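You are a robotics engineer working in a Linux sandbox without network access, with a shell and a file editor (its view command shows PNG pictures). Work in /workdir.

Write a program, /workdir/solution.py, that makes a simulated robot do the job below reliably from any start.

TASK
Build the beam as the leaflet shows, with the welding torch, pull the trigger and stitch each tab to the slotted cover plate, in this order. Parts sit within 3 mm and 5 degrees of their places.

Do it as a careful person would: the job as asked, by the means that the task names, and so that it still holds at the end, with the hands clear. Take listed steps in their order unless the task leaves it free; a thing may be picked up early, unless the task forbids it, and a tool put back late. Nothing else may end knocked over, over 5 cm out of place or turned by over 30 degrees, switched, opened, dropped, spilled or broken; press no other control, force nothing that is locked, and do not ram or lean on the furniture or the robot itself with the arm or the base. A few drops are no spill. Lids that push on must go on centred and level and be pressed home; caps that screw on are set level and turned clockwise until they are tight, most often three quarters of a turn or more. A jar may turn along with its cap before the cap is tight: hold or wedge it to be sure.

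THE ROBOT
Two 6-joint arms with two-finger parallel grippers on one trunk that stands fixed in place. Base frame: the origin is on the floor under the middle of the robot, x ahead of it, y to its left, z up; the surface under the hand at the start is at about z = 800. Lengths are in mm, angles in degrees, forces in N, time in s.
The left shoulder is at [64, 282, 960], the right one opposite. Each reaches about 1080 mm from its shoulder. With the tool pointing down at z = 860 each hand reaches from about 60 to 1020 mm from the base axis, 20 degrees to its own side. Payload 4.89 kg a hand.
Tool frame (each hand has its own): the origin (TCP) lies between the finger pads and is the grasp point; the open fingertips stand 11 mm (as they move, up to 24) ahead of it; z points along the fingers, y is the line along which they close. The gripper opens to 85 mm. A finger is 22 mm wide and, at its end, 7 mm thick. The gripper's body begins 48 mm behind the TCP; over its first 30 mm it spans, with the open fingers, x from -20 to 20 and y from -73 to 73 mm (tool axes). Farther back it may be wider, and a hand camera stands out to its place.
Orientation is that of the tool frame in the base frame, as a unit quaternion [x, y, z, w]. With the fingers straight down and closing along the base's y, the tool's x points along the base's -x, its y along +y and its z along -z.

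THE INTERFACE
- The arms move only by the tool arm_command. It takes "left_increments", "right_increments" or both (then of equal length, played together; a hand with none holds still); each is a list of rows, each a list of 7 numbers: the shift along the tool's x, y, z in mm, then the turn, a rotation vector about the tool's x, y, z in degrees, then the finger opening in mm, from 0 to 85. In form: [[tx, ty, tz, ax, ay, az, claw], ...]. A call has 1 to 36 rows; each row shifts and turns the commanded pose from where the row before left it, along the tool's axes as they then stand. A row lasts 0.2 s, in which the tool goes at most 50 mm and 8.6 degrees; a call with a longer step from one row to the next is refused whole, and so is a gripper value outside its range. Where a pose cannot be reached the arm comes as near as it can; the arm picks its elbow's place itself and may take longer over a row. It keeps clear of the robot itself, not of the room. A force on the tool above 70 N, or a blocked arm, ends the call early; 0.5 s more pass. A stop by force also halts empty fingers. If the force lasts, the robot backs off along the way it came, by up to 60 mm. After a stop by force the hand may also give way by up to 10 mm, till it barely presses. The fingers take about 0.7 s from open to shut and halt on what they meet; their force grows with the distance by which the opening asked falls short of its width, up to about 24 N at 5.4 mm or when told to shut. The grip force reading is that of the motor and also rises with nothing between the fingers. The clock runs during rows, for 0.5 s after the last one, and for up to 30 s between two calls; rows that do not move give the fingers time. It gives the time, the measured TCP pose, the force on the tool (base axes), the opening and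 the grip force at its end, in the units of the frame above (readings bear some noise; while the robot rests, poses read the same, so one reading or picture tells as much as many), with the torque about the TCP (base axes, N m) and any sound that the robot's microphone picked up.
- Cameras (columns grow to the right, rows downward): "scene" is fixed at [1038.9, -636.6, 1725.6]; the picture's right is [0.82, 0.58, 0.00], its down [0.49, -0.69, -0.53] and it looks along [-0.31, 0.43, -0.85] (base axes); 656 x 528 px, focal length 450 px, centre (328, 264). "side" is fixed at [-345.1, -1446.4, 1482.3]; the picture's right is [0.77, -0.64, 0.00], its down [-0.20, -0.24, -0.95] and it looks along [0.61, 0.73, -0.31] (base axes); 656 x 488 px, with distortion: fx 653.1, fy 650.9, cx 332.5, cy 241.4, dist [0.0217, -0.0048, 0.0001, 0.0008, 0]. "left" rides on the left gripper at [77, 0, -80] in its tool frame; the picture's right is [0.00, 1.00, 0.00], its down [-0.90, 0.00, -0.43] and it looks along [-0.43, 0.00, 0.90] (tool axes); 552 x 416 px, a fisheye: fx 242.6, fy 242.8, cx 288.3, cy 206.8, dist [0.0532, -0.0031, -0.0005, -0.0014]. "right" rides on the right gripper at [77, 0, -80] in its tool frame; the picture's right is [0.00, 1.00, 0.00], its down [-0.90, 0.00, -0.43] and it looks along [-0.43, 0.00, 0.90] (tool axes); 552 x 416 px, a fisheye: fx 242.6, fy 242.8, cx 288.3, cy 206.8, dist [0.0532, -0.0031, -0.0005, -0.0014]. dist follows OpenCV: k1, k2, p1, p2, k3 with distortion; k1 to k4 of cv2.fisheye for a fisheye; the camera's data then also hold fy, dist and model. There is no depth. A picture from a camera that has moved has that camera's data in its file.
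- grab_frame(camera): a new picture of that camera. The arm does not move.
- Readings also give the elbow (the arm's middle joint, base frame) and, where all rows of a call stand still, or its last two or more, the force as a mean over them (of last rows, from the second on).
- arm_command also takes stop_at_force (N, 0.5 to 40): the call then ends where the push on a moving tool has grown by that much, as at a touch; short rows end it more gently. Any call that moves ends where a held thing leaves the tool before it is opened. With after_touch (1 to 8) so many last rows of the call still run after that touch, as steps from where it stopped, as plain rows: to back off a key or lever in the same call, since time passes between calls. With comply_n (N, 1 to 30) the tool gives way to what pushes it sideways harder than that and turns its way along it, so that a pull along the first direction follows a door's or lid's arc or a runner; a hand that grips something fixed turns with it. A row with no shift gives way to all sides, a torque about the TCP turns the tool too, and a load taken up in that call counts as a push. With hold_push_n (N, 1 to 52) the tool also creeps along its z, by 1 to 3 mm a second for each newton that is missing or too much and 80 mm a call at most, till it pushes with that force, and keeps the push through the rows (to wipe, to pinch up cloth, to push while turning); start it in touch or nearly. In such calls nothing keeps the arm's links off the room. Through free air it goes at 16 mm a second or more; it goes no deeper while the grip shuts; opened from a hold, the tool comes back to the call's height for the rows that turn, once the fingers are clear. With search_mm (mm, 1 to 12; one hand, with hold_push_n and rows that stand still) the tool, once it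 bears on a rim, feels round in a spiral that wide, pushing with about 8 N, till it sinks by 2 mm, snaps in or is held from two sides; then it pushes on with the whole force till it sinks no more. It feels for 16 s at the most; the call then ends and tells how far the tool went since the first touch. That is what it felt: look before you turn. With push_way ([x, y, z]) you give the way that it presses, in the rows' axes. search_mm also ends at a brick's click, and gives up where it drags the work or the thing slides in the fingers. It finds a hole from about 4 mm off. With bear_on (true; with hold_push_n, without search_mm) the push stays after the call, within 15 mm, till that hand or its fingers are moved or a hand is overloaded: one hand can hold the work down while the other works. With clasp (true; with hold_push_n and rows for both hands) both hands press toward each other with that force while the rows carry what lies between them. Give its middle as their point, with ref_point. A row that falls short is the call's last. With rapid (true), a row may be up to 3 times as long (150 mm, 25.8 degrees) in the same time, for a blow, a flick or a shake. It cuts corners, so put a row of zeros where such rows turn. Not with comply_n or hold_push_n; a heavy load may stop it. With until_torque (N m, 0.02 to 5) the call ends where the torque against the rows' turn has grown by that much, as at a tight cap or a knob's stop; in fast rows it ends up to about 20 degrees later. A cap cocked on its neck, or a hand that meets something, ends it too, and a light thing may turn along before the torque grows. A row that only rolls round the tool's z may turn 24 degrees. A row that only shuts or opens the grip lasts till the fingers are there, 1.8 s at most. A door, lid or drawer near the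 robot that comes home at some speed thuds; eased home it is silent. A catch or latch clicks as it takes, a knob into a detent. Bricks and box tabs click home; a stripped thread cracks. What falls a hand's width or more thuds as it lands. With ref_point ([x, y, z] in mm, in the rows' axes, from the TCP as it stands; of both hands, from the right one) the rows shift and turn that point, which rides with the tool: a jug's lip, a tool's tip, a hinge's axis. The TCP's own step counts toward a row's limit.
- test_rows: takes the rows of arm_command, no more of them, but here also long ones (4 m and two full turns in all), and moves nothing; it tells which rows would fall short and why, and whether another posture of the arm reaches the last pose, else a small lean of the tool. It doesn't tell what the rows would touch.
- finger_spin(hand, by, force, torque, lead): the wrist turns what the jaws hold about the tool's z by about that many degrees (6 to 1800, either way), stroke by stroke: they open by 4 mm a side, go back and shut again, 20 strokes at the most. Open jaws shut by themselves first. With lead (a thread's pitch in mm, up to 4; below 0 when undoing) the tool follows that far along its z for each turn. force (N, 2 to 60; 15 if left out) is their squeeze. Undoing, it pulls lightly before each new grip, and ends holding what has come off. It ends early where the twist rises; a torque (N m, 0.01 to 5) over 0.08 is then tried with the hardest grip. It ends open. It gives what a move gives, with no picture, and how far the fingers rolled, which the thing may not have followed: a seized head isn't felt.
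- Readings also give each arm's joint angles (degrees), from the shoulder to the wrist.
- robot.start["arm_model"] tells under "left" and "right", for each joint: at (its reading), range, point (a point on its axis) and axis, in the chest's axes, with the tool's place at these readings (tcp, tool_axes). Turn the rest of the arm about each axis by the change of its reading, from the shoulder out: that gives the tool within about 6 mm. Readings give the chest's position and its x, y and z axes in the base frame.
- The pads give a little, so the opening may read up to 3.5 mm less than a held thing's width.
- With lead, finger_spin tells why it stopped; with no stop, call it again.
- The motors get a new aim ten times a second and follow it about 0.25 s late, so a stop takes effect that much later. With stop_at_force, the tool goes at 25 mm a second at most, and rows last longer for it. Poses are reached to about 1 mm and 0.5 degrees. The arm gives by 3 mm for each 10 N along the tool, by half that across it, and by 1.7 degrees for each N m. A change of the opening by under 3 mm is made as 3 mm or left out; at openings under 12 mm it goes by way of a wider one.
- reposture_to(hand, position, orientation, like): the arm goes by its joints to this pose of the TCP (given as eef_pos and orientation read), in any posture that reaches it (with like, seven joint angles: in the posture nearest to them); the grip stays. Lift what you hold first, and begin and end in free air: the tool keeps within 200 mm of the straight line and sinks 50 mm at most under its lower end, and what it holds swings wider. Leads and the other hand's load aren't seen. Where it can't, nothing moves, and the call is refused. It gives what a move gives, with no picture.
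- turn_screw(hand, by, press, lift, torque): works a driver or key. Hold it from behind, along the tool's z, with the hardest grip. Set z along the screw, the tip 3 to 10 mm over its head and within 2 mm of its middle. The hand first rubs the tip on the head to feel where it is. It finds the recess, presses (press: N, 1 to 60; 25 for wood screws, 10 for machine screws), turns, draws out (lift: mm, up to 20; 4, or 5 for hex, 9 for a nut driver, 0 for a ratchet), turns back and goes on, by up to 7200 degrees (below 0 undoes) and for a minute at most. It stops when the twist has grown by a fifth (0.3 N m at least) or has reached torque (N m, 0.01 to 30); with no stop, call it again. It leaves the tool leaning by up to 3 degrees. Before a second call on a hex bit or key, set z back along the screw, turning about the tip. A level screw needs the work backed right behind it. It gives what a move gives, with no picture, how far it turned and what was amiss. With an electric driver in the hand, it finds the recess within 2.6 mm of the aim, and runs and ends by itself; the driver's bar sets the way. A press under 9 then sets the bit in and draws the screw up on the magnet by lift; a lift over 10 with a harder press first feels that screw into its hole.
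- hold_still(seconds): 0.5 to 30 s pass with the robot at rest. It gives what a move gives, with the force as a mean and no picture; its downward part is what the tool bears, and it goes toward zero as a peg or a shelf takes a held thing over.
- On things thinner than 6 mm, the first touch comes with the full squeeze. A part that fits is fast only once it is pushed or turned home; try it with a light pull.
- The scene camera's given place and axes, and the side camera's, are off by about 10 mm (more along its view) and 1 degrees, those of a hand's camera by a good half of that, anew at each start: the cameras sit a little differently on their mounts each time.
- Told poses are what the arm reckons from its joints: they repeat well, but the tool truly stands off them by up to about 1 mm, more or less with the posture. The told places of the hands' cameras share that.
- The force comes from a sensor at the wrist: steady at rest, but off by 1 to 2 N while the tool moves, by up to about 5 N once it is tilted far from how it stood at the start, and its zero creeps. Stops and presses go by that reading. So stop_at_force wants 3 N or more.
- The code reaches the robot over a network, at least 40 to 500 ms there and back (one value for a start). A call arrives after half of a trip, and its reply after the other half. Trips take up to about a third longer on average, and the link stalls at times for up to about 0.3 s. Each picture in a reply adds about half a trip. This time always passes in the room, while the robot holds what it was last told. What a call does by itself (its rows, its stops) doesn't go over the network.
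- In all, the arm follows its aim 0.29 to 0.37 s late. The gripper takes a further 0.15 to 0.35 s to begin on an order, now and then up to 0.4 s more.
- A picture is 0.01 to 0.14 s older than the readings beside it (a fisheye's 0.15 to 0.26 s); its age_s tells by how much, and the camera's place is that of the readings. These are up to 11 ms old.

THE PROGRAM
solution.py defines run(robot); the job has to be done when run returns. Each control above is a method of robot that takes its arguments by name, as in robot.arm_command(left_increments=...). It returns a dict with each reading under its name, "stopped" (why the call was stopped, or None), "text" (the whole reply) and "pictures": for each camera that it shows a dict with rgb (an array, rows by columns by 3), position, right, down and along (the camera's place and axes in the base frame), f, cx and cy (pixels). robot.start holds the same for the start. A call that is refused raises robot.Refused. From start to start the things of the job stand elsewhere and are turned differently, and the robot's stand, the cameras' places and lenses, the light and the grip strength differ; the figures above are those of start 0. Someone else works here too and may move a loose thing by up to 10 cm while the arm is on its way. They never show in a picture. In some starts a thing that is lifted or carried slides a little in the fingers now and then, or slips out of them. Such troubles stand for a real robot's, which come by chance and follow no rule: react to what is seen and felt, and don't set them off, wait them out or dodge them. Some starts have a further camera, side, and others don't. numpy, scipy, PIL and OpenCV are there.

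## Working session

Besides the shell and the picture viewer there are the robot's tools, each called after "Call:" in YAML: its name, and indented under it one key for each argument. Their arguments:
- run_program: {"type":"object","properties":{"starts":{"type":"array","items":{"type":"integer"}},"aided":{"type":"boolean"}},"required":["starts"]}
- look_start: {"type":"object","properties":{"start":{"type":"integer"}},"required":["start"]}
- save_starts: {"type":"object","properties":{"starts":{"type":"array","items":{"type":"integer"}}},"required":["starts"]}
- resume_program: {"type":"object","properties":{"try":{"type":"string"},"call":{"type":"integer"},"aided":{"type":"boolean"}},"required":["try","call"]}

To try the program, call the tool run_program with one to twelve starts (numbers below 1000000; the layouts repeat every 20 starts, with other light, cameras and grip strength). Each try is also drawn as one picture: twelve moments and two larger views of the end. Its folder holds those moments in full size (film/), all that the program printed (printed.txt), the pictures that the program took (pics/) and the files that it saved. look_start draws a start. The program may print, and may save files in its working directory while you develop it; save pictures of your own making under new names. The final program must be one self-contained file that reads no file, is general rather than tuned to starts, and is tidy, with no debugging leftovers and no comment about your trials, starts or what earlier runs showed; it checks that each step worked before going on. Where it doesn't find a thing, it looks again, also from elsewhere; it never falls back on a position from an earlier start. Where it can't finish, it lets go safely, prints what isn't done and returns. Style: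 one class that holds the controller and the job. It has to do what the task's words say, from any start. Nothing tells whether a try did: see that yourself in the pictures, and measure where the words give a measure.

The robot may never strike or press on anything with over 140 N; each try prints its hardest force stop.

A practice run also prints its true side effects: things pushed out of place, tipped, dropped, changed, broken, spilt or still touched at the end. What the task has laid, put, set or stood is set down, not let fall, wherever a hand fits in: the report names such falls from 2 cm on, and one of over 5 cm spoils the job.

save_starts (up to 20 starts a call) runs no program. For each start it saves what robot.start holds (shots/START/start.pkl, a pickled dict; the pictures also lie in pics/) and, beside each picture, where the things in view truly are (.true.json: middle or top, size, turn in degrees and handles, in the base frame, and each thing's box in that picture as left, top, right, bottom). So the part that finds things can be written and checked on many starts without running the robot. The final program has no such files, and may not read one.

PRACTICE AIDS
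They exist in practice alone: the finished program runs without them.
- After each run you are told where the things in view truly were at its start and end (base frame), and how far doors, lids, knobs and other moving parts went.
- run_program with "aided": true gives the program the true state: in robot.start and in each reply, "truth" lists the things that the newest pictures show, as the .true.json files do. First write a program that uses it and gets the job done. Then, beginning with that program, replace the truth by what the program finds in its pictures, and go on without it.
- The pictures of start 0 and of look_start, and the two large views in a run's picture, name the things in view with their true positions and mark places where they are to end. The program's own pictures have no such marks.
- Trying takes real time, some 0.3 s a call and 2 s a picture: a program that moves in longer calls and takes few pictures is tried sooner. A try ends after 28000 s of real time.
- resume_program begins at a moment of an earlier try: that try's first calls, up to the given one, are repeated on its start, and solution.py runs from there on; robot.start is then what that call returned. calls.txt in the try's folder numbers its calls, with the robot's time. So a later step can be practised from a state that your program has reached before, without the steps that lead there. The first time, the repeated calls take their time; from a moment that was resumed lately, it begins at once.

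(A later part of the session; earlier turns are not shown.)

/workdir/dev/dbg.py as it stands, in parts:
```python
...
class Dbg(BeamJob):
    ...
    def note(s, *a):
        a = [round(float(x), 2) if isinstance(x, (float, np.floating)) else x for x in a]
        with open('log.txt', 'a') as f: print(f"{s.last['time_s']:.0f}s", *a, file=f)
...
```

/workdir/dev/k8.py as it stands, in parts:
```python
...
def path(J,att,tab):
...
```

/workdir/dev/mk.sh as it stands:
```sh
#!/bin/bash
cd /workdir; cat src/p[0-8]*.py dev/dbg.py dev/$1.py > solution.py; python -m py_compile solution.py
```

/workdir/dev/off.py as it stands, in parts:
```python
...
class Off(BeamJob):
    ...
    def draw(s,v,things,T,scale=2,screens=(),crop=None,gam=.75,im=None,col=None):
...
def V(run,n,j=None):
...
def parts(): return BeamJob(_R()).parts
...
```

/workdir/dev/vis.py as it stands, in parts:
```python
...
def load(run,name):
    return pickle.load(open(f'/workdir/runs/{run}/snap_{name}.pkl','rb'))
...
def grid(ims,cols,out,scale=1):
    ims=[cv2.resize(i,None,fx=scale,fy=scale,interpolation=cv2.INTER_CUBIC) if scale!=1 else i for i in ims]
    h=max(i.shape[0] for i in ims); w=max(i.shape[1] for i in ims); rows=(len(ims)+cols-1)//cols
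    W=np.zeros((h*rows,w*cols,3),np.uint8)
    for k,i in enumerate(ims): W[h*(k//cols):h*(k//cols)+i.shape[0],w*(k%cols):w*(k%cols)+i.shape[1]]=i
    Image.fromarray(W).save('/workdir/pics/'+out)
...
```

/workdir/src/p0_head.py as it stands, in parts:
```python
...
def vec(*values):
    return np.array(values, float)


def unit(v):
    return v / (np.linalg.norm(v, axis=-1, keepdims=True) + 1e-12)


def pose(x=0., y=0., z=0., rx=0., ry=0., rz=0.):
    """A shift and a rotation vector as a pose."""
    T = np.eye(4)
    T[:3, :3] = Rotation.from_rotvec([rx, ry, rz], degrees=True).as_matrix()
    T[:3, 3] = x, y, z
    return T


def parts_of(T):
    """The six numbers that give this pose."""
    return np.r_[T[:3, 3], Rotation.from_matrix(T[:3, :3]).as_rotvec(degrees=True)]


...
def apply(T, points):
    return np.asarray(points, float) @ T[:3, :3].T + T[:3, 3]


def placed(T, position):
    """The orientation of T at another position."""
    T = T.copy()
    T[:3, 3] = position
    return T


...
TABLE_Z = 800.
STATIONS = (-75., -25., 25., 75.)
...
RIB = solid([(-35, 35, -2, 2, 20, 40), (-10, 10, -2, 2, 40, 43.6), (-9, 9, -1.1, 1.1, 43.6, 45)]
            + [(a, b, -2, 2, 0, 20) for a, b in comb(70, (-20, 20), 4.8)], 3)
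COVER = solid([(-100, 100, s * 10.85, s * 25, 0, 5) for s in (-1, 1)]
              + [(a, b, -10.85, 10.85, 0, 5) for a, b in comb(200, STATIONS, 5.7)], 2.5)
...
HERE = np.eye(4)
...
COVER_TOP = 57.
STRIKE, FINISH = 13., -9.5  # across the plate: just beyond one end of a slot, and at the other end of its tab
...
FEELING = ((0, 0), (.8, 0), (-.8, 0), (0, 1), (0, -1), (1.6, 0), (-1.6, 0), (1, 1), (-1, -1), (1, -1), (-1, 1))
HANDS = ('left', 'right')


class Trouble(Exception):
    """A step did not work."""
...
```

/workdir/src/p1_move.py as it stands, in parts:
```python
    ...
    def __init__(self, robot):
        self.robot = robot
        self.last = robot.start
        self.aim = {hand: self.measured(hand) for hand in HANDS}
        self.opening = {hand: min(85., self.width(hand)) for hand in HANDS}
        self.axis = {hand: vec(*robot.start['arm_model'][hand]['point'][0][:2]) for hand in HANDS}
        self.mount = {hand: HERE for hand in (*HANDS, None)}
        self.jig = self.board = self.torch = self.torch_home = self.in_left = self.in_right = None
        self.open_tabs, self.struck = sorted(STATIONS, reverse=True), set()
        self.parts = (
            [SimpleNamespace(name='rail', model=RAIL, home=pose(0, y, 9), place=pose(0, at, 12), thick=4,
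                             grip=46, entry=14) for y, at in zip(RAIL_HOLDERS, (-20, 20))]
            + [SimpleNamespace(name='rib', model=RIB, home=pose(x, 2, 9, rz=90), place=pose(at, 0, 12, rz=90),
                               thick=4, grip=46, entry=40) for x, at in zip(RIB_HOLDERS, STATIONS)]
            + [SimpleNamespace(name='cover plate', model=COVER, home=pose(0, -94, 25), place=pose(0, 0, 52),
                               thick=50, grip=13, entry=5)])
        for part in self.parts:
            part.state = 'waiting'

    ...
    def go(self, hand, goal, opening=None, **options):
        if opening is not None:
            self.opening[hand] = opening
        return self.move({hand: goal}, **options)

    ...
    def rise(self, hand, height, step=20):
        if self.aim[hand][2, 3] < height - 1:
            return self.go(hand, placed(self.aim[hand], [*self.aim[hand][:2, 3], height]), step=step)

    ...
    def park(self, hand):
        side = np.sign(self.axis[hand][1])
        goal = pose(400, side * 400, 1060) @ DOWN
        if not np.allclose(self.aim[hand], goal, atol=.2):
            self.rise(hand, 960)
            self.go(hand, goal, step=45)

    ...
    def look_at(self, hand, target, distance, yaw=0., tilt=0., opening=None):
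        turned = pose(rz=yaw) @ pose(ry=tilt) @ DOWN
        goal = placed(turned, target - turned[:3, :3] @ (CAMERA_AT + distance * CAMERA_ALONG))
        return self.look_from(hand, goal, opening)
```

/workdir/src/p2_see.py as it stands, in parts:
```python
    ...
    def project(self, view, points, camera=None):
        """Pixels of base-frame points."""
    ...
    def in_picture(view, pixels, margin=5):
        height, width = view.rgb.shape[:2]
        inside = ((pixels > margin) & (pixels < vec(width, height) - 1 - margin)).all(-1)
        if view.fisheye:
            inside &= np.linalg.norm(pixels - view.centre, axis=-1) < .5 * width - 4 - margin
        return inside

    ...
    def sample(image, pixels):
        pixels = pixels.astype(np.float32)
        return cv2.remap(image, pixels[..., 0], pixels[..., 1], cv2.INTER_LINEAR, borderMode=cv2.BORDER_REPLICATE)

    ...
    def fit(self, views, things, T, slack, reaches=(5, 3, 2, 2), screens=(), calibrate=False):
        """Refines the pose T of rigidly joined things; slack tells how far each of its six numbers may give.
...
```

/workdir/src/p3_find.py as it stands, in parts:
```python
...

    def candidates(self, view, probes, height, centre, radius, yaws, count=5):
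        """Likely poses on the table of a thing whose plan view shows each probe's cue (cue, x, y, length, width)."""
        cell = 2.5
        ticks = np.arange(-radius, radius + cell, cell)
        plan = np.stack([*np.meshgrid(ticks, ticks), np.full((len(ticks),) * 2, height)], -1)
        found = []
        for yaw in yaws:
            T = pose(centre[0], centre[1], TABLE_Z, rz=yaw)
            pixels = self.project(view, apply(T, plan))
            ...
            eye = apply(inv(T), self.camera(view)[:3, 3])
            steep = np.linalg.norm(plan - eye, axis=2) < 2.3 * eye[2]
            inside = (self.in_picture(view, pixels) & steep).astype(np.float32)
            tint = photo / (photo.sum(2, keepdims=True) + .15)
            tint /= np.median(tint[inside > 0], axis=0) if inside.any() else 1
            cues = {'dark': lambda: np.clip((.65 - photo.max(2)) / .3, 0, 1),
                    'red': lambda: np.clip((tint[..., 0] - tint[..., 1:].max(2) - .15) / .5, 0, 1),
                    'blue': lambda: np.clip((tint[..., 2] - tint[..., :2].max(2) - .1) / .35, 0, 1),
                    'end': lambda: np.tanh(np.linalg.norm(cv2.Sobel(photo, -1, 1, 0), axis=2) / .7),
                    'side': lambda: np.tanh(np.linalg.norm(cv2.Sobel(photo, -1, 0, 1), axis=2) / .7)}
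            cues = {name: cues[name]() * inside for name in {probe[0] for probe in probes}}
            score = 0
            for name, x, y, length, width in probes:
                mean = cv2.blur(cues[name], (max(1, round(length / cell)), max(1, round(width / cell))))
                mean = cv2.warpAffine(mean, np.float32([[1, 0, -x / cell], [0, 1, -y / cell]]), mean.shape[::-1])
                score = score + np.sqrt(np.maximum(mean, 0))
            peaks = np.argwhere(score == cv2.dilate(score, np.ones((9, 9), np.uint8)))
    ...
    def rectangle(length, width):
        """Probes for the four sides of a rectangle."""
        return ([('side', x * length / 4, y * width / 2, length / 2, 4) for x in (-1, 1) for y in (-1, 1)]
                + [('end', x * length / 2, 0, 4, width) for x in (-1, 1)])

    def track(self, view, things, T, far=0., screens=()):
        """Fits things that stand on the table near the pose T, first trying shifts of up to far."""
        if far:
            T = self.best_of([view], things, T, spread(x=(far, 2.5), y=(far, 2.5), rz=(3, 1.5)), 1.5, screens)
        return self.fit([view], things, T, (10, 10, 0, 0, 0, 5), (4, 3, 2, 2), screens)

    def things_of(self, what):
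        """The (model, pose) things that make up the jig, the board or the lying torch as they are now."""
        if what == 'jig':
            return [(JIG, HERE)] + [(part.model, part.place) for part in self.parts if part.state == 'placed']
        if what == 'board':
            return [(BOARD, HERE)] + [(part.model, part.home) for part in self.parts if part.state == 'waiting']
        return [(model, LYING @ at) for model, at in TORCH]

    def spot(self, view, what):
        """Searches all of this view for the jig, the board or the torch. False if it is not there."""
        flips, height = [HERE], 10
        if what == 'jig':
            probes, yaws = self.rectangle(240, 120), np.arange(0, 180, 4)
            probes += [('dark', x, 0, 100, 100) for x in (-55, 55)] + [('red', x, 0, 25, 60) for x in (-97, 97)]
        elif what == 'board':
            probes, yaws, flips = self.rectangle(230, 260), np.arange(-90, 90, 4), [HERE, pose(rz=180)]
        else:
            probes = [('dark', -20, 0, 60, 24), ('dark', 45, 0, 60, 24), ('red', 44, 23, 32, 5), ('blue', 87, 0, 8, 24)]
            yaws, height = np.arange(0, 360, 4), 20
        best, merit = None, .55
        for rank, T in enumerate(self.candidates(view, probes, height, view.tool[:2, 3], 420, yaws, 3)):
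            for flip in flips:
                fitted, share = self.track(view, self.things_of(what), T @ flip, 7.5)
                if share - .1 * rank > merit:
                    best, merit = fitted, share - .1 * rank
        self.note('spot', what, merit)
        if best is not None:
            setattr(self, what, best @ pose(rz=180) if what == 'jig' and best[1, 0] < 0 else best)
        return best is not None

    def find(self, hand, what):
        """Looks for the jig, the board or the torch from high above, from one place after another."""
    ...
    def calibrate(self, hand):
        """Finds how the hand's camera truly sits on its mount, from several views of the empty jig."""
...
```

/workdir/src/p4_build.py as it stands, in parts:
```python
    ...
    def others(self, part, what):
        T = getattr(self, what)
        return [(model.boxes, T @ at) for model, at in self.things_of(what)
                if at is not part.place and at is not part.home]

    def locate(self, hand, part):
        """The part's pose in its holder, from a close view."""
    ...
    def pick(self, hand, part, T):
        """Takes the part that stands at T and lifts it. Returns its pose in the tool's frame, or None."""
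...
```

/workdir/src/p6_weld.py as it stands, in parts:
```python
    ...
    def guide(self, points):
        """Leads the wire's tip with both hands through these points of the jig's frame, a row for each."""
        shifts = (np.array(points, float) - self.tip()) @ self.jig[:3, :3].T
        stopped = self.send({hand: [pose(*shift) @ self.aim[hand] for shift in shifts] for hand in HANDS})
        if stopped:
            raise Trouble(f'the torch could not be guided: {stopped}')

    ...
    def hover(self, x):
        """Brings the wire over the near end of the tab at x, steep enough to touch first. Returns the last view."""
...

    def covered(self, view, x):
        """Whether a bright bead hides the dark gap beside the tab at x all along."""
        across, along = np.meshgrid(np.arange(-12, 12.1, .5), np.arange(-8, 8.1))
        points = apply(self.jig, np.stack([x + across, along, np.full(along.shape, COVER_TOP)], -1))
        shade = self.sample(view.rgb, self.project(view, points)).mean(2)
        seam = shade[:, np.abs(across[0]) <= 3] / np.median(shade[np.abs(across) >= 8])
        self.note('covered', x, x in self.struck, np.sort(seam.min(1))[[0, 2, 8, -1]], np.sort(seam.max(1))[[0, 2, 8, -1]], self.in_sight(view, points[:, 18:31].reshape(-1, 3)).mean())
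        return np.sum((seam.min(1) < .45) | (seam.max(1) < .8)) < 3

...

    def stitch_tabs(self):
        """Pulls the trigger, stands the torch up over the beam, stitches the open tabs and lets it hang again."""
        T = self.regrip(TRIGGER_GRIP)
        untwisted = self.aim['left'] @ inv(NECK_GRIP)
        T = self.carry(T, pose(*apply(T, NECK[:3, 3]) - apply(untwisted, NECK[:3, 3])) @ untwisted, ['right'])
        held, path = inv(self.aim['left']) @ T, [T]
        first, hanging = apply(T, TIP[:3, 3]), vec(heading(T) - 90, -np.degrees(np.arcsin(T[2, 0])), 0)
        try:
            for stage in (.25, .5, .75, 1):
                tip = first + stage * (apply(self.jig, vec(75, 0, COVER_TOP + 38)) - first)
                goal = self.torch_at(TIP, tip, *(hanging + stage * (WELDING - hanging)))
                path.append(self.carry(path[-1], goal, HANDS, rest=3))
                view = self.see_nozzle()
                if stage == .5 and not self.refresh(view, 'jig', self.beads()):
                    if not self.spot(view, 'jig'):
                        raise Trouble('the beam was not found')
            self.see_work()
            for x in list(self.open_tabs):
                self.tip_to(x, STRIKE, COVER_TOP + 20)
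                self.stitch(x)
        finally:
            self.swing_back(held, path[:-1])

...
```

```bash
cd /workdir; python - <<'E'
s=open('src/p6_weld.py').read()
a=s.index("    def covered(self, view, x):"); b=s.index("    def stitch_tabs(self):")
new='''    def gap_shades(self, view, x):
        """The darkest shade across the tab at x, for each millimetre of its length, as a share of the plate's."""
        across, along = np.meshgrid(np.arange(-12, 12.1, .5), np.arange(-8, 8.1))
        points = apply(self.jig, np.stack([x + across, along, np.full(along.shape, COVER_TOP)], -1))
        shade = self.sample(view.rgb, self.project(view, points)).mean(2)
        seam = shade[:, np.abs(across[0]) <= 3] / np.median(shade[np.abs(across) >= 8])
        self.note('covered', x, x in self.struck, np.sort(seam.min(1))[[0, 2, 8, -1]], np.sort(seam.max(1))[[0, 2, 8, -1]])
        return np.where(seam.max(1) > .8, seam.min(1), 0)

    def stitch(self, x):
        """Strikes the arc with a touch and draws the wire along over the tab at x, till a bead hides its dark gap."""
        start, end, up = vec(x, STRIKE, COVER_TOP), vec(x, FINISH, COVER_TOP), vec(0, 0, 1)
        depths = [1.5, 1.5, 3., 3.]
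        shades = self.gap_shades(self.hover(x), x)
        open_gap = self.struck.setdefault(x, np.median(shades))
        while np.sum(shades < open_gap + .17) > 2:
            if not depths:
                raise Trouble('the torch lays no bead')
            depth = depths.pop(0)
            seam = np.linspace(start, end, 26) + (3.5 - depth) * up
            self.guide([start + 6 * up, start + 3 * up, start, start - depth * up, start - depth * up, *seam[1:],
                        seam[-1], end + 8 * up, end + 16 * up])
            self.last = self.robot.hold_still(seconds=3)
            shades = self.gap_shades(self.hover(x), x)
        self.open_tabs.remove(x)

'''
s=s[:a]+new+s[b:]
open('src/p6_weld.py','w').write(s)
s=open('src/p0_head.py').read()
s=s.replace("self.open_tabs, self.struck = sorted(STATIONS, reverse=True), set()","self.open_tabs, self.struck = sorted(STATIONS, reverse=True), {}")
open('src/p0_head.py','w').write(s)
E
python - <<'E'
import pickle
m=pickle.load(open('/workdir/shots/0/start.pkl','rb'))['arm_model']; print(m['left']['range'])
E
cat > dev/d1.py <<'E'
def run(robot):
    j = Dbg(robot)
    rng = np.random.default_rng(int(robot.start['left_eef_pos'][0] * 10 + robot.start['pictures']['scene']['rgb'][:9, :9].sum()))
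    j.park('left'); j.calibrate('right'); j.park('right'); j.calibrate('left'); j.find('left', 'board')
    order = [rng.integers(2), 2 + rng.integers(2), 4 + rng.integers(2), 6]
    for k in order:
        part = j.parts[k]
        try:
            T = j.locate('left', part)
            if T is None or j.pick('left', part, T) is None: continue
        except Trouble as t:
            print(t); continue
        a = j.aim['left']; h = rng.uniform(0, 35)
        j.go('left', pose(*rng.uniform(-3, 3, 2), -h) @ a, step=20)
        way = unit((j.jig @ part.place - a)[:3, 3] * (1, 1, 0)) * rng.choice([0, 0, 10, 25])
        j.go('left', pose(*way) @ j.aim['left'], part.thick + 8, step=6, rest=5)
        part.state = 'lost'
        j.go('left', j.aim['left'], 85); j.rise('left', 960)
        c = vec(*(j.board @ part.home)[:2, 3], 820)
        for yaw in (0, -60, -120): j.look_at('left', c, 230, yaw, 0, 85)
        j.note('DROP', k, j.count - 2, h, way)
E
dev/mk.sh d1
```

```text
[[-170.0, 170.0], [-95.0, 112.0], [0.0, 0.0], [2.0, 164.0], [-66.0, 273.0], [-170.0, 170.0], [-175.0, 175.0]]
```

Call:
run_program:
  starts: [40,41,42,44]
  aided: true

```text
start 40: the program crashed; ended at 104 s after 40 calls; force stops 0; side effects: none; picture: runs/065_start40/film.png
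truly, at the start (base frame, mm): long notched rail middle [665.0, 197.0, 829.0], turned 0.0 degrees; long notched rail middle [665.0, 157.0, 829.0], turned 0.0 degrees; short cross rib middle [584.0, 87.0, 831.0], turned -90.0 degrees; short cross rib middle [638.0, 87.0, 831.0], turned -90.0 degrees; short cross rib middle [692.0, 87.0, 831.0], turned -90.0 degrees; short cross rib middle [746.0, 87.0, 831.0], turned -90.0 degrees; slotted cover plate middle [665.0, -9.0, 827.0], turned 0.0 degrees; welding torch middle [795.0, -341.0, 814.0], turned -144.0 degrees; welding magnet middle [605.0, 276.0, 808.0], turned 10.0 degrees; beam parts board middle [665.0, 85.0, 812.0], turned -90.0 degrees; gas test button middle [782.0, 462.0, 985.0], slid to -0.0 (shut 0.0, open 4.0); magnetic earth clamp middle [595.0, 415.0, 831.0], turned -90.0 degrees; steel test coupon middle [600.0, -385.0, 803.0], turned -86.0 degrees; current dial middle [780.0, 515.0, 1068.0], turned to 100.0 degrees (shut 0.0, open 200.0); steel test coupon middle [682.0, -393.0, 803.0], turned -94.0 degrees; beam jig middle [635.0, -185.0, 813.0], turned -90.0 degrees
truly, at the end (base frame, mm): long notched rail middle [665.0, 197.0, 829.0], turned 0.0 degrees; long notched rail middle [665.0, 157.0, 829.0], turned 0.0 degrees; short cross rib middle [584.0, 87.0, 831.0], turned -90.0 degrees; short cross rib middle [638.0, 87.0, 831.0], turned -90.0 degrees; short cross rib middle [692.0, 87.0, 831.0], turned -90.0 degrees; short cross rib middle [746.0, 87.0, 831.0], turned -90.0 degrees; slotted cover plate middle [665.0, -9.0, 827.0], turned 0.0 degrees; welding torch middle [795.0, -341.0, 814.0], turned -144.0 degrees; steel test coupon middle [600.0, -385.0, 803.0], turned -86.0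 degrees; welding magnet middle [605.0, 276.0, 808.0], turned 10.0 degrees; beam parts board middle [665.0, 85.0, 812.0], turned -90.0 degrees; trigger mode dial middle [780.0, 395.0, 1068.0], turned to 0.0 degrees (shut 0.0, open 70.0); wire brush middle [595.0, -650.0, 820.0], turned 93.0 degrees; magnetic earth clamp middle [595.0, 415.0, 831.0], turned -90.0 degrees; steel test coupon middle [682.0, -393.0, 803.0], turned -94.0 degrees; beam jig middle [635.0, -185.0, 813.0], turned -90.0 degrees
truly, parts that move: gas test button slides from 0 (shut) to 4 (open) mm: -0 at the start, -0 to -0 on the way, -0 at the end; current dial turns from 0 (shut) to 200 (open) degrees: 100 at the start, 100 to 100 on the way, 100 at the end; torch trigger slides from 0 (shut) to 4 (open) mm: -0 at the start, -0 to -0 on the way, -0 at the end; welder power switch turns from 0 (shut) to 90 (open) degrees: 90 at the start, 90 to 90 on the way, 90 at the end; trigger mode dial turns from 0 (shut) to 70 (open) degrees: 0 at the start, 0 to 0 on the way, 0 at the end
Traceback (most recent call last):
  File "solution.py", line 1192, in run
    j.park('left'); j.calibrate('right'); j.park('right'); j.calibrate('left'); j.find('left', 'board')
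                                                                                ~~~~~~^^^^^^^^^^^^^^^^^
  File "solution.py", line 597, in find
    raise Trouble(f'the {what} was not found')
<run_path>.Trouble: the board was not found

start 41: the program ran to its end; ended at 202 s after 116 calls; force stops 0; side effects: none; picture: runs/065_start41/film.png
truly, at the start (base frame, mm): long notched rail middle [615.0, 297.0, 829.0], turned 0.0 degrees; long notched rail middle [615.0, 257.0, 829.0], turned 0.0 degrees; short cross rib middle [534.0, 187.0, 831.0], turned -90.0 degrees; short cross rib middle [588.0, 187.0, 831.0], turned -90.0 degrees; short cross rib middle [642.0, 187.0, 831.0], turned -90.0 degrees; short cross rib middle [696.0, 187.0, 831.0], turned -90.0 degrees; slotted cover plate middle [615.0, 91.0, 827.0], turned 0.0 degrees; welding torch middle [745.0, -241.0, 814.0], turned -144.0 degrees; beam jig middle [585.0, -85.0, 813.0], turned -90.0 degrees; trigger mode dial middle [730.0, 495.0, 1068.0], turned to 0.0 degrees (shut 0.0, open 70.0); gas nozzle middle [720.0, -67.0, 813.0], turned -144.0 degrees; welding magnet middle [555.0, 376.0, 808.0], turned 10.0 degrees; steel test coupon middle [550.0, -285.0, 803.0], turned -86.0 degrees; magnetic earth clamp middle [545.0, 515.0, 831.0], turned -90.0 degrees; gas test button middle [733.0, 562.0, 985.0], slid to -0.0 (shut 0.0, open 4.0); steel test coupon middle [713.0, -313.0, 803.0], turned -113.0 degrees
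truly, at the end (base frame, mm): long notched rail middle [615.0, 297.0, 829.0], turned 0.0 degrees; long notched rail middle [615.0, 256.0, 829.0], turned 0.0 degrees; short cross rib middle [534.0, 187.0, 831.0], turned -90.0 degrees; short cross rib middle [592.0, 188.0, 836.0], turned -90.0 degrees; short cross rib middle [665.0, 182.0, 816.0], turned -88.0 degrees; short cross rib middle [696.0, 187.0, 831.0], turned -90.0 degrees; slotted cover plate middle [615.0, 86.0, 827.0], turned 0.0 degrees; welding torch middle [745.0, -241.0, 814.0], turned -144.0 degrees; beam parts board middle [615.0, 185.0, 812.0], turned -90.0 degrees; gas nozzle middle [720.0, -67.0, 813.0], turned -144.0 degrees; leaflet middle [865.0, 160.0, 933.0], turned -90.0 degrees; beam jig middle [585.0, -85.0, 813.0], turned -90.0 degrees; wire brush middle [545.0, -550.0, 820.0], turned 93.0 degrees; welding magnet middle [555.0, 376.0, 808.0], turned 10.0 degrees; steel test coupon middle [550.0, -285.0, 803.0], turned -86.0 degrees; pliers middle [632.0, -512.0, 808.0], turned -82.0 degrees
truly, parts that move: trigger mode dial turns from 0 (shut) to 70 (open) degrees: 0 at the start, 0 to 0 on the way, 0 at the end; gas test button slides from 0 (shut) to 4 (open) mm: -0 at the start, -0 to -0 on the way, -0 at the end; torch trigger slides from 0 (shut) to 4 (open) mm: -0 at the start, -0 to -0 on the way, -0 at the end

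start 42: the program ran to its end; ended at 242 s after 116 calls; force stops 0; side effects: none; picture: runs/065_start42/film.png
truly, at the start (base frame, mm): long notched rail middle [601.0, 245.0, 829.0], turned 1.0 degrees; long notched rail middle [602.0, 205.0, 829.0], turned 1.0 degrees; short cross rib middle [522.0, 134.0, 831.0], turned -89.0 degrees; short cross rib middle [576.0, 135.0, 831.0], turned -89.0 degrees; short cross rib middle [630.0, 135.0, 831.0], turned -89.0 degrees; short cross rib middle [684.0, 136.0, 831.0], turned -89.0 degrees; slotted cover plate middle [604.0, 39.0, 827.0], turned 1.0 degrees; welding torch middle [745.0, -291.0, 814.0], turned -144.0 degrees; trigger mode dial middle [730.0, 445.0, 1068.0], turned to 0.0 degrees (shut 0.0, open 70.0); steel test coupon middle [695.0, -348.0, 803.0], turned -95.0 degrees; welding magnet middle [555.0, 326.0, 808.0], turned 10.0 degrees; torch trigger middle [761.0, -368.0, 815.0], slid to -0.0 (shut 0.0, open 4.0); steel test coupon middle [550.0, -335.0, 803.0], turned -86.0 degrees; beam jig middle [585.0, -135.0, 813.0], turned -90.0 degrees; beam parts board middle [603.0, 133.0, 812.0], turned -89.0 degrees; gas nozzle middle [720.0, -117.0, 813.0], turned -144.0 degrees
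truly, at the end (base frame, mm): long notched rail middle [600.0, 245.0, 834.0], turned 1.0 degrees; long notched rail middle [602.0, 205.0, 829.0], turned 1.0 degrees; short cross rib middle [522.0, 134.0, 831.0], turned -89.0 degrees; short cross rib middle [575.0, 135.0, 831.0], turned -89.0 degrees; short cross rib middle [630.0, 135.0, 831.0], turned -89.0 degrees; short cross rib middle [680.0, 134.0, 836.0], turned -89.0 degrees; slotted cover plate middle [604.0, 31.0, 827.0], turned 0.0 degrees; welding torch middle [745.0, -291.0, 814.0], turned -144.0 degrees; beam parts board middle [603.0, 133.0, 812.0], turned -89.0 degrees; beam jig middle [585.0, -135.0, 813.0], turned -90.0 degrees; gas nozzle middle [720.0, -117.0, 813.0], turned -144.0 degrees; leaflet middle [865.0, 110.0, 933.0], turned -90.0 degrees; steel test coupon middle [550.0, -335.0, 803.0], turned -86.0 degrees; welding magnet middle [555.0, 326.0, 808.0], turned 10.0 degrees; wire brush middle [545.0, -600.0, 820.0], turned 93.0 degrees; pliers middle [632.0, -562.0, 808.0], turned -82.0 degrees
truly, parts that move: trigger mode dial turns from 0 (shut) to 70 (open) degrees: 0 at the start, 0 to 0 on the way, 0 at the end; torch trigger slides from 0 (shut) to 4 (open) mm: -0 at the start, -0 to -0 on the way, -0 at the end; gas test button slides from 0 (shut) to 4 (open) mm: -0 at the start, -0 to -0 on the way, -0 at the end

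start 44: the program ran to its end; ended at 240 s after 107 calls; force stops 0; side effects: none; picture: runs/065_start44/film.png
truly, at the start (base frame, mm): long notched rail middle [715.0, 347.0, 829.0], turned 0.0 degrees; long notched rail middle [715.0, 307.0, 829.0], turned 0.0 degrees; short cross rib middle [634.0, 237.0, 831.0], turned -90.0 degrees; short cross rib middle [688.0, 237.0, 831.0], turned -90.0 degrees; short cross rib middle [742.0, 237.0, 831.0], turned -90.0 degrees; short cross rib middle [796.0, 237.0, 831.0], turned -90.0 degrees; slotted cover plate middle [715.0, 141.0, 827.0], turned 0.0 degrees; welding torch middle [845.0, -191.0, 814.0], turned -144.0 degrees; steel test coupon middle [650.0, -235.0, 803.0], turned -86.0 degrees; welding magnet middle [655.0, 426.0, 808.0], turned 10.0 degrees; beam jig middle [685.0, -35.0, 813.0], turned -90.0 degrees; steel test coupon middle [800.0, -244.0, 803.0], turned -88.0 degrees; beam parts board middle [715.0, 235.0, 812.0], turned -90.0 degrees; magnetic earth clamp middle [645.0, 565.0, 831.0], turned -90.0 degrees; gas nozzle middle [820.0, -17.0, 813.0], turned -144.0 degrees; torch trigger middle [861.0, -268.0, 815.0], slid to -0.0 (shut 0.0, open 4.0)
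truly, at the end (base frame, mm): long notched rail middle [716.0, 347.0, 829.0], turned 0.0 degrees; long notched rail middle [715.0, 307.0, 829.0], turned 0.0 degrees; short cross rib middle [634.0, 236.0, 831.0], turned -90.0 degrees; short cross rib middle [688.0, 237.0, 831.0], turned -90.0 degrees; short cross rib middle [742.0, 237.0, 831.0], turned -90.0 degrees; short cross rib middle [796.0, 237.0, 831.0], turned -90.0 degrees; slotted cover plate middle [714.0, 142.0, 827.0], turned 1.0 degrees; welding torch middle [845.0, -191.0, 814.0], turned -144.0 degrees; beam parts board middle [715.0, 235.0, 812.0], turned -90.0 degrees; gas nozzle middle [820.0, -17.0, 813.0], turned -144.0 degrees; leaflet middle [965.0, 210.0, 933.0], turned -90.0 degrees; beam jig middle [685.0, -35.0, 813.0], turned -90.0 degrees; welding magnet middle [655.0, 426.0, 808.0], turned 10.0 degrees; wire brush middle [645.0, -500.0, 820.0], turned 93.0 degrees; steel test coupon middle [650.0, -235.0, 803.0], turned -86.0 degrees; long steel tee joint middle [1109.0, 201.0, 830.0], turned -90.0 degrees
truly, parts that move: torch trigger slides from 0 (shut) to 4 (open) mm: -0 at the start, -0 to -0 on the way, -0 at the end; trigger mode dial turns from 0 (shut) to 70 (open) degrees: 0 at the start, 0 to 0 on the way, 0 at the end; gas test button slides from 0 (shut) to 4 (open) mm: -0 at the start, -0 to -0 on the way, -0 at the end; welder power switch turns from 0 (shut) to 90 (open) degrees: 90 at the start, 90 to 90 on the way, 90 at the end
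```

```bash
cd /workdir/dev; cut -c1-100 ../runs/065_start40/log.txt | tail -14; grep -h "spot" ../runs/0[56]*/log.txt | awk '{print $3,$4}' | sort | awk '{a[$1]=a[$1]" "$2} END{for(k in a) print k,a[k]}'; python - <<'E'
from off import *
ims=[]
for n in (14,15,16,17,18):
    j,v=V('065_start40',n); ims.append(v.raw)
    T=pose(665,85,800)
    print(n,'true-start share',j.track(v,j.things_of('board'),T,0)[1], j.track(v,j.things_of('board'),T,7.5)[1], [parts_of(c)[[0,1,5]] for c in j.candidates(v,j.rectangle(230,260),10,v.tool[:2,3],420,np.arange(-90,90,4),3)])
    if n==14: ims.append(j.draw(v,j.things_of('board'),j.track(v,j.things_of('board'),T,0)[0],1))
grid(ims[:4],2,'a.png')
E
```

```text
48s pic 10 left calibrate look_at look_from
50s pic 11 left calibrate look_at look_from
53s pic 12 left calibrate look_at look_from
56s pic 13 left calibrate look_at look_from
62s pic 14 left run find look_from
62s spot board 0.55
72s pic 15 left run find look_from
72s spot board 0.55
84s pic 16 left run find look_from
84s spot board 0.55
93s pic 17 left run find look_from
93s spot board 0.55
103s pic 18 left run find look_from
103s spot board 0.55
board  0.55 0.55 0.55 0.55 0.55 0.55 0.55 0.55 0.61 0.65 0.78 0.8 0.81 0.82 0.82 0.82 0.85 0.85 0.86 0.89 0.89 0.89 0.91
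torch  0.69 0.73 0.74 0.74 0.76 0.76 0.76 0.77 0.77 0.78 0.78 0.79 0.8 0.8 0.81 0.82 0.83 0.83 0.83 0.84 0.89 0.93 0.93 0.94 0.94 0.94 0.94 0.94 0.94 0.94 0.94
jig  0.59 0.61 0.65 0.68 0.7 0.77 0.78 0.84 0.84 0.84 0.85 0.92 0.92 0.92 0.97 0.98
14 true-start share 0.7991530550514216 0.7991530550514216 [array([680.3, 118.4, -90. ]), array([680.3,  98.4, -90. ]), array([680.3,  43.4, -90. ])]
15 true-start share 0.8006269592476489 0.8006269592476489 [array([677.6,  72.6, -90. ]), array([677.6,  50.1, -90. ]), array([677.6,  92.6, -90. ])]
16 true-start share 0.7451104100946372 0.7451104100946372 [array([679.7, 115.2, -90. ]), array([679.7,  75.2, -90. ]), array([663.7 ,  75.52,   2.  ])]
17 true-start share 0.7875997544505832 0.7894413750767342 [array([682.1, 117.5, -90. ]), array([682.1,  45. , -90. ]), array([682.1,  97.5, -90. ])]
18 true-start share 0.779077770130764 0.6428571428571429 [array([677.6, 122.5, -90. ]), array([677.6,  85. , -90. ]), array([691.75,  70.4 ,  -2.  ])]
```

View /workdir/pics/a.png

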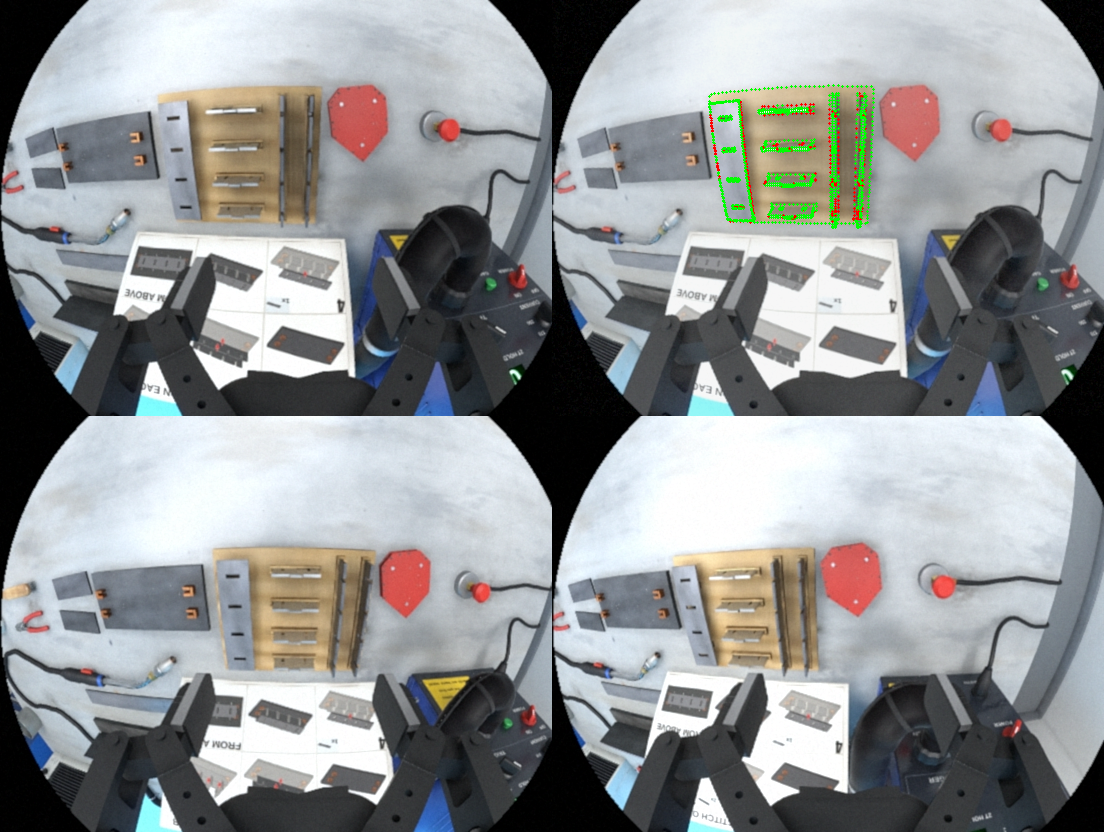

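```bash
cd /workdir; python - <<'E'
s=open('src/p3_find.py').read()
s=s.replace("""                    'end': lambda""","""                    'wood': lambda: np.clip((tint[..., 0] - tint[..., 2] - .1) / .2, 0, 1),
                    'bare': lambda: np.clip((.3 - tint[..., 0] + tint[..., 2]) / .2, 0, 1),
                    'end': lambda""")
s=s.replace("""            probes, yaws, flips = self.rectangle(230, 260), np.arange(-90, 90, 4), [HERE, pose(rz=180)]
""","""            probes, yaws, flips = self.rectangle(230, 260), np.arange(-90, 90, 4), [HERE, pose(rz=180)]
            for cue, margin in (('wood', -5), ('bare', 6)):
                probes += [probe for s in (-1, 1)
                           for probe in ((cue, s * (115 + margin), 0, 8, 240), (cue, 0, s * (130 + margin), 210, 8))]
""")
open('src/p3_find.py','w').write(s)
E
cat > dev/t34.py <<'E'
from off import *
import re,os
what=sys.argv[1]
for d in sorted(glob.glob('/workdir/runs/0*')):
    if not os.path.exists(d+'/log.txt'): continue
    if what=='torch' and int(os.path.basename(d)[:3])<58: continue
    L=open(d+'/log.txt').read().split('\n'); ns=[]
    for a,b in zip(L,L[1:]):
        if f'spot {what}' in b and ' pic ' in a: ns.append(int(a.split()[2]))
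    out=[]
    for n in ns:
        import off
        g=off.glob.glob; off.glob.glob=lambda p:[d]
        j,v=V('x',n); off.glob.glob=g
        res=[]; tr=j.track
        def track(*a):
            r=tr(*a); res.append(round(r[1],2)); return r
        j.track=track; j.note=lambda *a:None
        ok=j.spot(v,what); out.append((ok,res,parts_of(getattr(j,what))[[0,1,5]].round() if ok else None))
    for o in out: print(os.path.basename(d),*o,flush=True)
E
cd dev; time python t34.py board
```

```text
058_start10 True [0.89, 0.51, 0.32, 0.31, 0.34, 0.28] [616. 185.  -0.]
058_start12 True [0.82, 0.33, 0.26, 0.3, 0.27, 0.27] [715. 284.  -0.]
058_start25 True [0.79, 0.55, 0.38, 0.37, 0.41, 0.43] [715.  84.   0.]
058_start9 True [0.85, 0.53, 0.31, 0.37, 0.29, 0.29] [665. 185.   0.]
064_start31 True [0.89, 0.56, 0.34, 0.41, 0.39, 0.25] [665. 184.  -0.]
064_start32 True [0.82, 0.36, 0.31, 0.29, 0.27, 0.3] [715. 284.   0.]
064_start32 True [0.85, 0.44, 0.36, 0.39, 0.42, 0.37] [715. 284.   0.]
064_start32 True [0.77, 0.43, 0.33, 0.29, 0.36, 0.3] [715. 284.  -0.]
064_start33 True [0.82, 0.49, 0.36, 0.33, 0.36, 0.32] [609. 182.  -1.]
064_start34 True [0.35, 0.31, 0.84, 0.58, 0.46, 0.5] [665. 135.   0.]
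064_start34 True [0.85, 0.32, 0.34, 0.3, 0.35, 0.31] [665. 134.   0.]
064_start35 True [0.8, 0.49, 0.6, 0.37, 0.35, 0.4] [765. 135.   0.]
064_start36 True [0.89, 0.53, 0.41, 0.35, 0.48, 0.31] [665. 234.  -0.]
064_start37 True [0.91, 0.58, 0.33, 0.38, 0.52, 0.33] [615. 235.   0.]
064_start38 True [0.4, 0.44, 0.6, 0.54, 0.86, 0.61] [614. 135.   0.]
065_start40 True [0.8, 0.5, 0.31, 0.33, 0.38, 0.42] [665.  84.   0.]
065_start40 True [0.8, 0.51, 0.33, 0.33, 0.31, 0.29] [664.  85.   0.]
065_start40 True [0.74, 0.47, 0.36, 0.36, 0.36, 0.33] [665.  85.   0.]
065_start40 True [0.79, 0.53, 0.32, 0.32, 0.38, 0.39] [665.  83.   0.]
065_start40 True [0.65, 0.42, 0.39, 0.36, 0.28, 0.35] [661.  86.   0.]
065_start41 True [0.81, 0.48, 0.33, 0.3, 0.34, 0.3] [615. 185.   0.]
065_start42 True [0.83, 0.56, 0.4, 0.37, 0.37, 0.33] [603. 133.   1.]
065_start44 True [0.85, 0.34, 0.35, 0.26, 0.32, 0.35] [714. 234.   0.]
real	3m53.750s
user	3m49.975s
sys	0m13.801s
```

```bash
cd /workdir/dev; (python t34.py jig > /tmp/j.txt &  python t34.py torch > /tmp/t.txt; wait); cat /tmp/j.txt /tmp/t.txt | cut -c1-90
```

```text
058_start10 True [0.84, 0.33, 0.31] [587. -85.  89.]
058_start12 True [0.78, 0.47, 0.42] [693.  20.  90.]
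058_start25 True [0.92, 0.28, 0.36] [ 688. -184.   90.]
058_start9 True [0.61, 0.32, 0.35] [630. -82.  90.]
064_start31 True [0.7, 0.35, 0.41] [633. -92.  90.]
064_start32 True [0.92, 0.35, 0.52] [682.  13.  89.]
064_start33 True [0.68, 0.39, 0.31] [587. -79.  89.]
064_start34 True [0.92, 0.39, 0.39] [ 636. -143.   91.]
064_start35 True [0.84, 0.35, 0.31] [ 730. -136.   90.]
064_start36 True [0.85, 0.42, 0.38] [633. -40.  91.]
064_start37 True [0.97, 0.32, 0.47] [592. -36.  90.]
064_start38 True [0.39, 0.94, 0.41] [ 584. -136.   90.]
065_start40 True [0.98, 0.31, 0.33] [ 635. -188.   90.]
065_start41 True [0.34, 0.75, 0.29] [584. -76.  89.]
065_start42 True [0.3, 0.87, 0.33] [ 579. -144.   91.]
065_start44 True [0.59, 0.43, 0.38] [684. -33.  90.]
058_start10 True [0.69, 0.36, 0.32] [ 780. -363.   85.]
058_start10 True [0.78, 0.3, 0.34] [ 781. -361.   90.]
058_start12 True [0.84, 0.58, 0.41] [ 883. -264.   89.]
058_start12 True [0.73, 0.41, 0.37] [ 882. -262.   90.]
058_start12 True [0.94, 0.33, 0.46] [ 881. -262.   89.]
058_start25 True [0.76, 0.77, 0.29] [ 886. -462.   92.]
058_start25 True [0.8, 0.29, 0.4] [ 883. -463.   90.]
058_start9 True [0.83, 0.47, 0.33] [ 833. -363.   89.]
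058_start9 True [0.74, 0.3, 0.25] [ 832. -362.   89.]
063_start2 True [0.83, 0.42, 0.3] [ 783. -413.   89.]
063_start2 True [0.94, 0.41, 0.27] [ 782. -409.   87.]
063_start2 True [0.81, 0.35, 0.47] [ 781. -413.   90.]
064_start31 True [0.89, 0.45, 0.45] [ 832. -362.   88.]
064_start31 True [0.77, 0.32, 0.42] [ 831. -362.   90.]
064_start32 True [0.76, 0.4, 0.33] [ 874. -266.   87.]
064_start32 True [0.77, 0.28, 0.36] [ 881. -261.   90.]
064_start35 True [0.93, 0.94, 0.49] [ 931. -412.   87.]
064_start35 True [0.79, 0.46, 0.37] [ 930. -411.   90.]
064_start36 True [0.82, 0.48, 0.4] [ 832. -313.   89.]
064_start36 True [0.76, 0.34, 0.45] [ 831. -312.   89.]
064_start37 True [0.78, 0.37, 0.32] [ 782. -314.   89.]
064_start37 True [0.83, 0.26, 0.42] [ 781. -314.   89.]
064_start38 True [0.94, 0.39, 0.45] [ 782. -412.   88.]
064_start38 True [0.8, 0.3, 0.42] [ 782. -412.   90.]
```

```bash
cd /workdir; python - <<'E'
s=open('src/p3_find.py').read()
a=s.index("        best, merit = None, .55"); b=s.index("        self.note('spot'")
s=s[:a]+'''        best, merit, things = None, .66, self.things_of(what)
        for T in self.candidates(view, probes, height, view.tool[:2, 3], 420, yaws):
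            for flip in flips:
                fitted = self.track(view, things, T @ flip, 7.5)[0]
                share = self.fit([view], things, fitted, (10, 10, 6, 1.5, 1.5, 3), (3, 2, 2))[1]
                self.note('  try', share)
                if share > merit:
                    best, merit = fitted, share
            if merit > .76:
                break
'''+s[b:]
s=s.replace("radius, yaws, count=5):","radius, yaws, count=8):")
open('src/p3_find.py','w').write(s)
s=open('dev/t34.py').read()
s=s.replace("j.track=track; j.note=lambda *a:None","j.note=lambda *a: res.append(round(a[1],2)) if a[0]=='  try' else None")
s=s.replace("for a,b in zip(L,L[1:]):","L=[l for l in L if ' try ' not in l]\n    for a,b in zip(L,L[1:]):")
open('dev/t34.py','w').write(s)
E
cd dev; (python t34.py board > /tmp/b.txt & (python t34.py jig > /tmp/j.txt ;  python t34.py torch > /tmp/t.txt); wait); cat /tmp/b.txt /tmp/j.txt /tmp/t.txt | cut -c5-90 | sed 's/True//' | paste - - | column -t -s$'\t'
```

```text
bash: column: command not found
```

```bash
for f in b j t; do cat /tmp/$f.txt | sed 's/True//; s/_start/s/; s/\] \[.*//' | tr '\n' ';'; echo; done
```

```text
058s10  [0.89, 0.53;058s12  [0.83, 0.37;058s25  [0.8, 0.57;058s9  [0.86, 0.57;064s31  [0.89, 0.55;064s32  [0.84, 0.4;064s32  [0.87, 0.47;064s32  [0.78, 0.46;064s33  [0.83, 0.53;064s34  [0.36, 0.33, 0.85, 0.57;064s34  [0.85, 0.4;064s35  [0.83, 0.56;064s36  [0.89, 0.53;064s37  [0.91, 0.59;064s38  [0.41, 0.45, 0.69, 0.55, 0.88, 0.62;065s40  [0.8, 0.51;065s40  [0.81, 0.54;065s40  [0.75, 0.5, 0.37, 0.39, 0.37, 0.33, 0.31, 0.35, 0.33, 0.36, 0.45, 0.45, 0.34, 0.35, 0.35, 0.39;065s40  [0.79, 0.54;065s40  [0.68, 0.46, 0.39, 0.39, 0.31, 0.36, 0.32, 0.33, 0.36, 0.39, 0.38, 0.36, 0.4, 0.38, 0.33, 0.34;065s41  [0.81, 0.53;065s42  [0.83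, 0.56;065s44  [0.86, 0.44;
058s10  [0.94;058s12  [0.77;058s25  [0.91;058s9  [0.9;064s31  [0.91;064s32  [0.97;064s33  [0.96;064s34  [0.92;064s35  [0.88;064s36  [0.94;064s37  [0.95;064s38  [0.38, 0.95;065s40  [0.98;065s41  [0.35, 0.94;065s42  [0.33, 0.95;065s44  [0.76;
058s10  [0.69, 0.36, 0.35, 0.32, 0.31, 0.0, 0.0, 0.0;058s10  [0.78;058s12  [0.88;058s12  [0.75, 0.42, 0.44, 0.65, 0.43, 0.0, 0.0, 0.0;058s12  [0.94;058s25  [0.74, 0.77;058s25  [0.85;058s9  [0.88;058s9  [0.77;063s2  [0.8;063s2  [0.94;063s2  [0.82;064s31  [0.91;064s31  [0.77;064s32  [0.76;064s32  [0.8;064s35  [0.93;064s35  [0.82;064s36  [0.88;064s36  [0.74, 0.35, 0.48, 0.0, 0.35, 0.0, 0.41, 0.0;064s37  [0.8;064s37  [0.8;064s38  [0.94;064s38  [0.81;
```

```bash
cd /workdir; grep -h DROP runs/065*/log.txt | cut -c1-60; cat > src/p35_search.py <<'E'

    def edge_volume(self, views, grid):
        """For each of the directions WAYS and each point of the grid, how well the views show such an edge there."""
        volume = np.zeros((len(WAYS), *grid.shape[:3]), np.float32)
        for view in views:
            pixels = self.project(view, grid).astype(np.float32)
            soft, flat = cv2.GaussianBlur(view.rgb, (0, 0), 1), pixels.reshape(-1, grid.shape[2], 2)
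            gx, gy = (self.sample(cv2.Sobel(soft, -1, *d), flat).reshape(grid.shape) for d in ((1, 0), (0, 1)))
            steps, inside = np.stack(np.gradient(pixels, axis=(2, 1, 0)), -1), self.in_picture(view, pixels)
            for edges, way in zip(volume, WAYS.astype(np.float32)):
                x, y = np.split(unit(steps @ way), 2, axis=-1)
                crossing = np.linalg.norm(gx * y - gy * x, axis=-1) - np.linalg.norm(gx * x + gy * y, axis=-1)
                edges += np.tanh(np.maximum(crossing, 0) / .25) * inside
        return volume

    def loose_poses(self, views, part, centre):
        """Likely poses of a part that lies or leans near centre, a few for each tilt about its length."""
        cell, rim = 2.5, 44
        ticks, heights = cell * np.arange(-76, 77), TABLE_Z + cell * np.arange(32)
        grid = np.stack(np.meshgrid(heights, centre[1] + ticks, centre[0] + ticks, indexing='ij')[::-1], -1)
        volume, model = self.edge_volume(views, grid), part.model
        for tilt in (-25, -10, 0, 10, 25) if model is COVER else np.arange(-105, 106, 15):
            found = []
            for yaw in np.arange(0, 180, 5 if model is RIB else 2):
                T = pose(rz=yaw) @ pose(rx=tilt)
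                upper = np.flatnonzero(model.outward @ T[2, :3] > -.4)
                upper = upper[np.linspace(0, len(upper) - 1, 60).astype(int)]
                points = apply(T, model.points[upper])
                corner = vec(*points[:, :2].mean(0), points[:, 2].min())
                ways = np.abs(model.ways[upper] @ T[:3, :3].T @ WAYS.T).argmax(1)
                size, levels = len(ticks) - 2 * rim, len(heights) - 20
                score = sum(volume[way, z:z + levels, rim + y:rim + y + size, rim + x:rim + x + size]
                            for way, (x, y, z) in zip(ways, np.round((points - corner) / cell).astype(int)))
                for _ in range(3):
                    z, y, x = np.unravel_index(score.argmax(), score.shape)
                    found.append((score[z, y, x], placed(T, grid[z, rim + y, rim + x] - corner)))
                    score[:, max(0, y - 4):y + 5, max(0, x - 4):x + 5] = 0
            yield from [(s, T) for s, T in sorted(found, key=lambda f: -f[0]) if not self.is_another(part, T)][:3]

    def is_another(self, part, T):
        """Whether a part at T would be one that stands in its holder or its place."""
        middle = part.model.points.mean(0)
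        return any(np.linalg.norm(apply(T, middle) - apply(at, other.model.points.mean(0))) < 9 for other in self.parts
                   for state, at in (('waiting', self.board @ other.home), ('placed', self.jig @ other.place))
                   if other is not part and other.state == state)
E
cat >> src/p0_head.py <<'E'
E
python - <<'E'
s=open('/workdir/src/p0_head.py').read()
if 'WAYS' not in s:
    s=s.replace("HANDS = ('left', 'right')\n","HANDS = ('left', 'right')\nWAYS = np.array([pose(rz=turn)[:3, 0] for turn in np.arange(0, 180, 22.5)] + [(0, 0, 1)]\n                + [(pose(rz=turn) @ pose(ry=45))[:3, 0] for turn in range(0, 360, 90)])\n")
    open('/workdir/src/p0_head.py','w').write(s)
E
cat > dev/t35.py <<'E'
from off import *
import os
ims=[]
for d in sorted(glob.glob(f'/workdir/runs/{sys.argv[1]}*')):
    name=os.path.basename(d)
    for l in open(d+'/log.txt'):
        if 'DROP' not in l: continue
        k,n=map(int,l.split()[2:4])
        if len(sys.argv)>2 and f'{name[-2:]}:{k}' not in sys.argv[2:]: continue
        views=[V(name,n+i)[1] for i in range(3)]; j,_=V(name,n); part=j.parts[k]
        for p in j.parts:
            if p.state=='lost' and p is not part: p.state='waiting'
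        tr=pickle.load(open(d+f'/v{n:03d}.pkl','rb'))['truth']
        c=(j.board@part.home)[:3,3]; t=time.time()
        known=j.others(part,'board')+j.others(part,'jig')
        cand=list(j.loose_poses(views,part,c)); t1=time.time()
        fits=[(*j.fit(views,[(part.model,HERE)],T,(5,5,5,8,4,4),(6,4,3,2,2),known),s) for s,T in cand]
        fits=sorted([f for f in fits if not j.is_another(part,f[0])],key=lambda f:-f[1])
        mid=lambda T: apply(T,(0,0,part.model.boxes[:,2].max()/2))
        T=fits[0][0]; far=[f for f in fits if np.abs(apply(f[0],part.model.points).mean(0)-apply(T,part.model.points).mean(0)).max()>6]
        print(name,k,'best',round(fits[0][1],2),'score rank',sum(f[2]>fits[0][2] for f in fits),mid(T),'up',T[2,:3],'next',round(far[0][1],2),f'{t1-t:.0f}s {time.time()-t1:.0f}s',flush=True)
        ims.append(cv2.resize(j.draw(views[0],[(part.model,HERE)],T,2,known,crop='auto'),(330,200)))
grid(ims,4,'a.png')
E
cd dev; python t35.py 065
```

```text
102s DROP 0 16 8.74 [-0. -0. -0.]
135s DROP 3 20 17.66 [ -0.09 -10.    -0.  ]
168s DROP 4 24 29.72 [-2.27 -9.74 -0.  ]
202s DROP 6 28 18.27 [-1.69 -9.86 -0.  ]
120s DROP 1 16 17.83 [-0. -0. -0.]
161s DROP 3 20 18.1 [ 0. -0. -0.]
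201s DROP 5 24 13.89 [-4.52 -8.92 -0.  ]
241s DROP 6 28 14.88 [ -2.55 -24.87  -0.  ]
128s DROP 1 16 31.42 [-0. -0. -0.]
171s DROP 2 20 2.84 [ 0. -0. -0.]
238s DROP 6 25 0.27 [-0. -0. -0.]
065_start41 0 best 0.92 score rank 36 [599.48 283.17 799.82] up [ 0. -1. -0.] next 0.9 19s 17s
065_start41 3 best 0.74 score rank 32 [660.49 233.36 805.72] up [-0.   -0.98  0.22] next 0.67 12s 13s
065_start41 4 best 0.79 score rank 1 [665.27 182.42 817.44] up [ 0.01  0.97 -0.25] next 0.69 13s 13sTraceback (most recent call last):
  File "/workdir/dev/t35.py", line 21, in <module>
    print(name,k,'best',round(fits[0][1],2),'score rank',sum(f[2]>fits[0][2] for f in fits),mid(T),'up',T[2,:3],'next',round(far[0][1],2),f'{t1-t:.0f}s {time.time()-t1:.0f}s',flush=True)
                                                                                                                             ~~~^^^
IndexError: list index out of range
```

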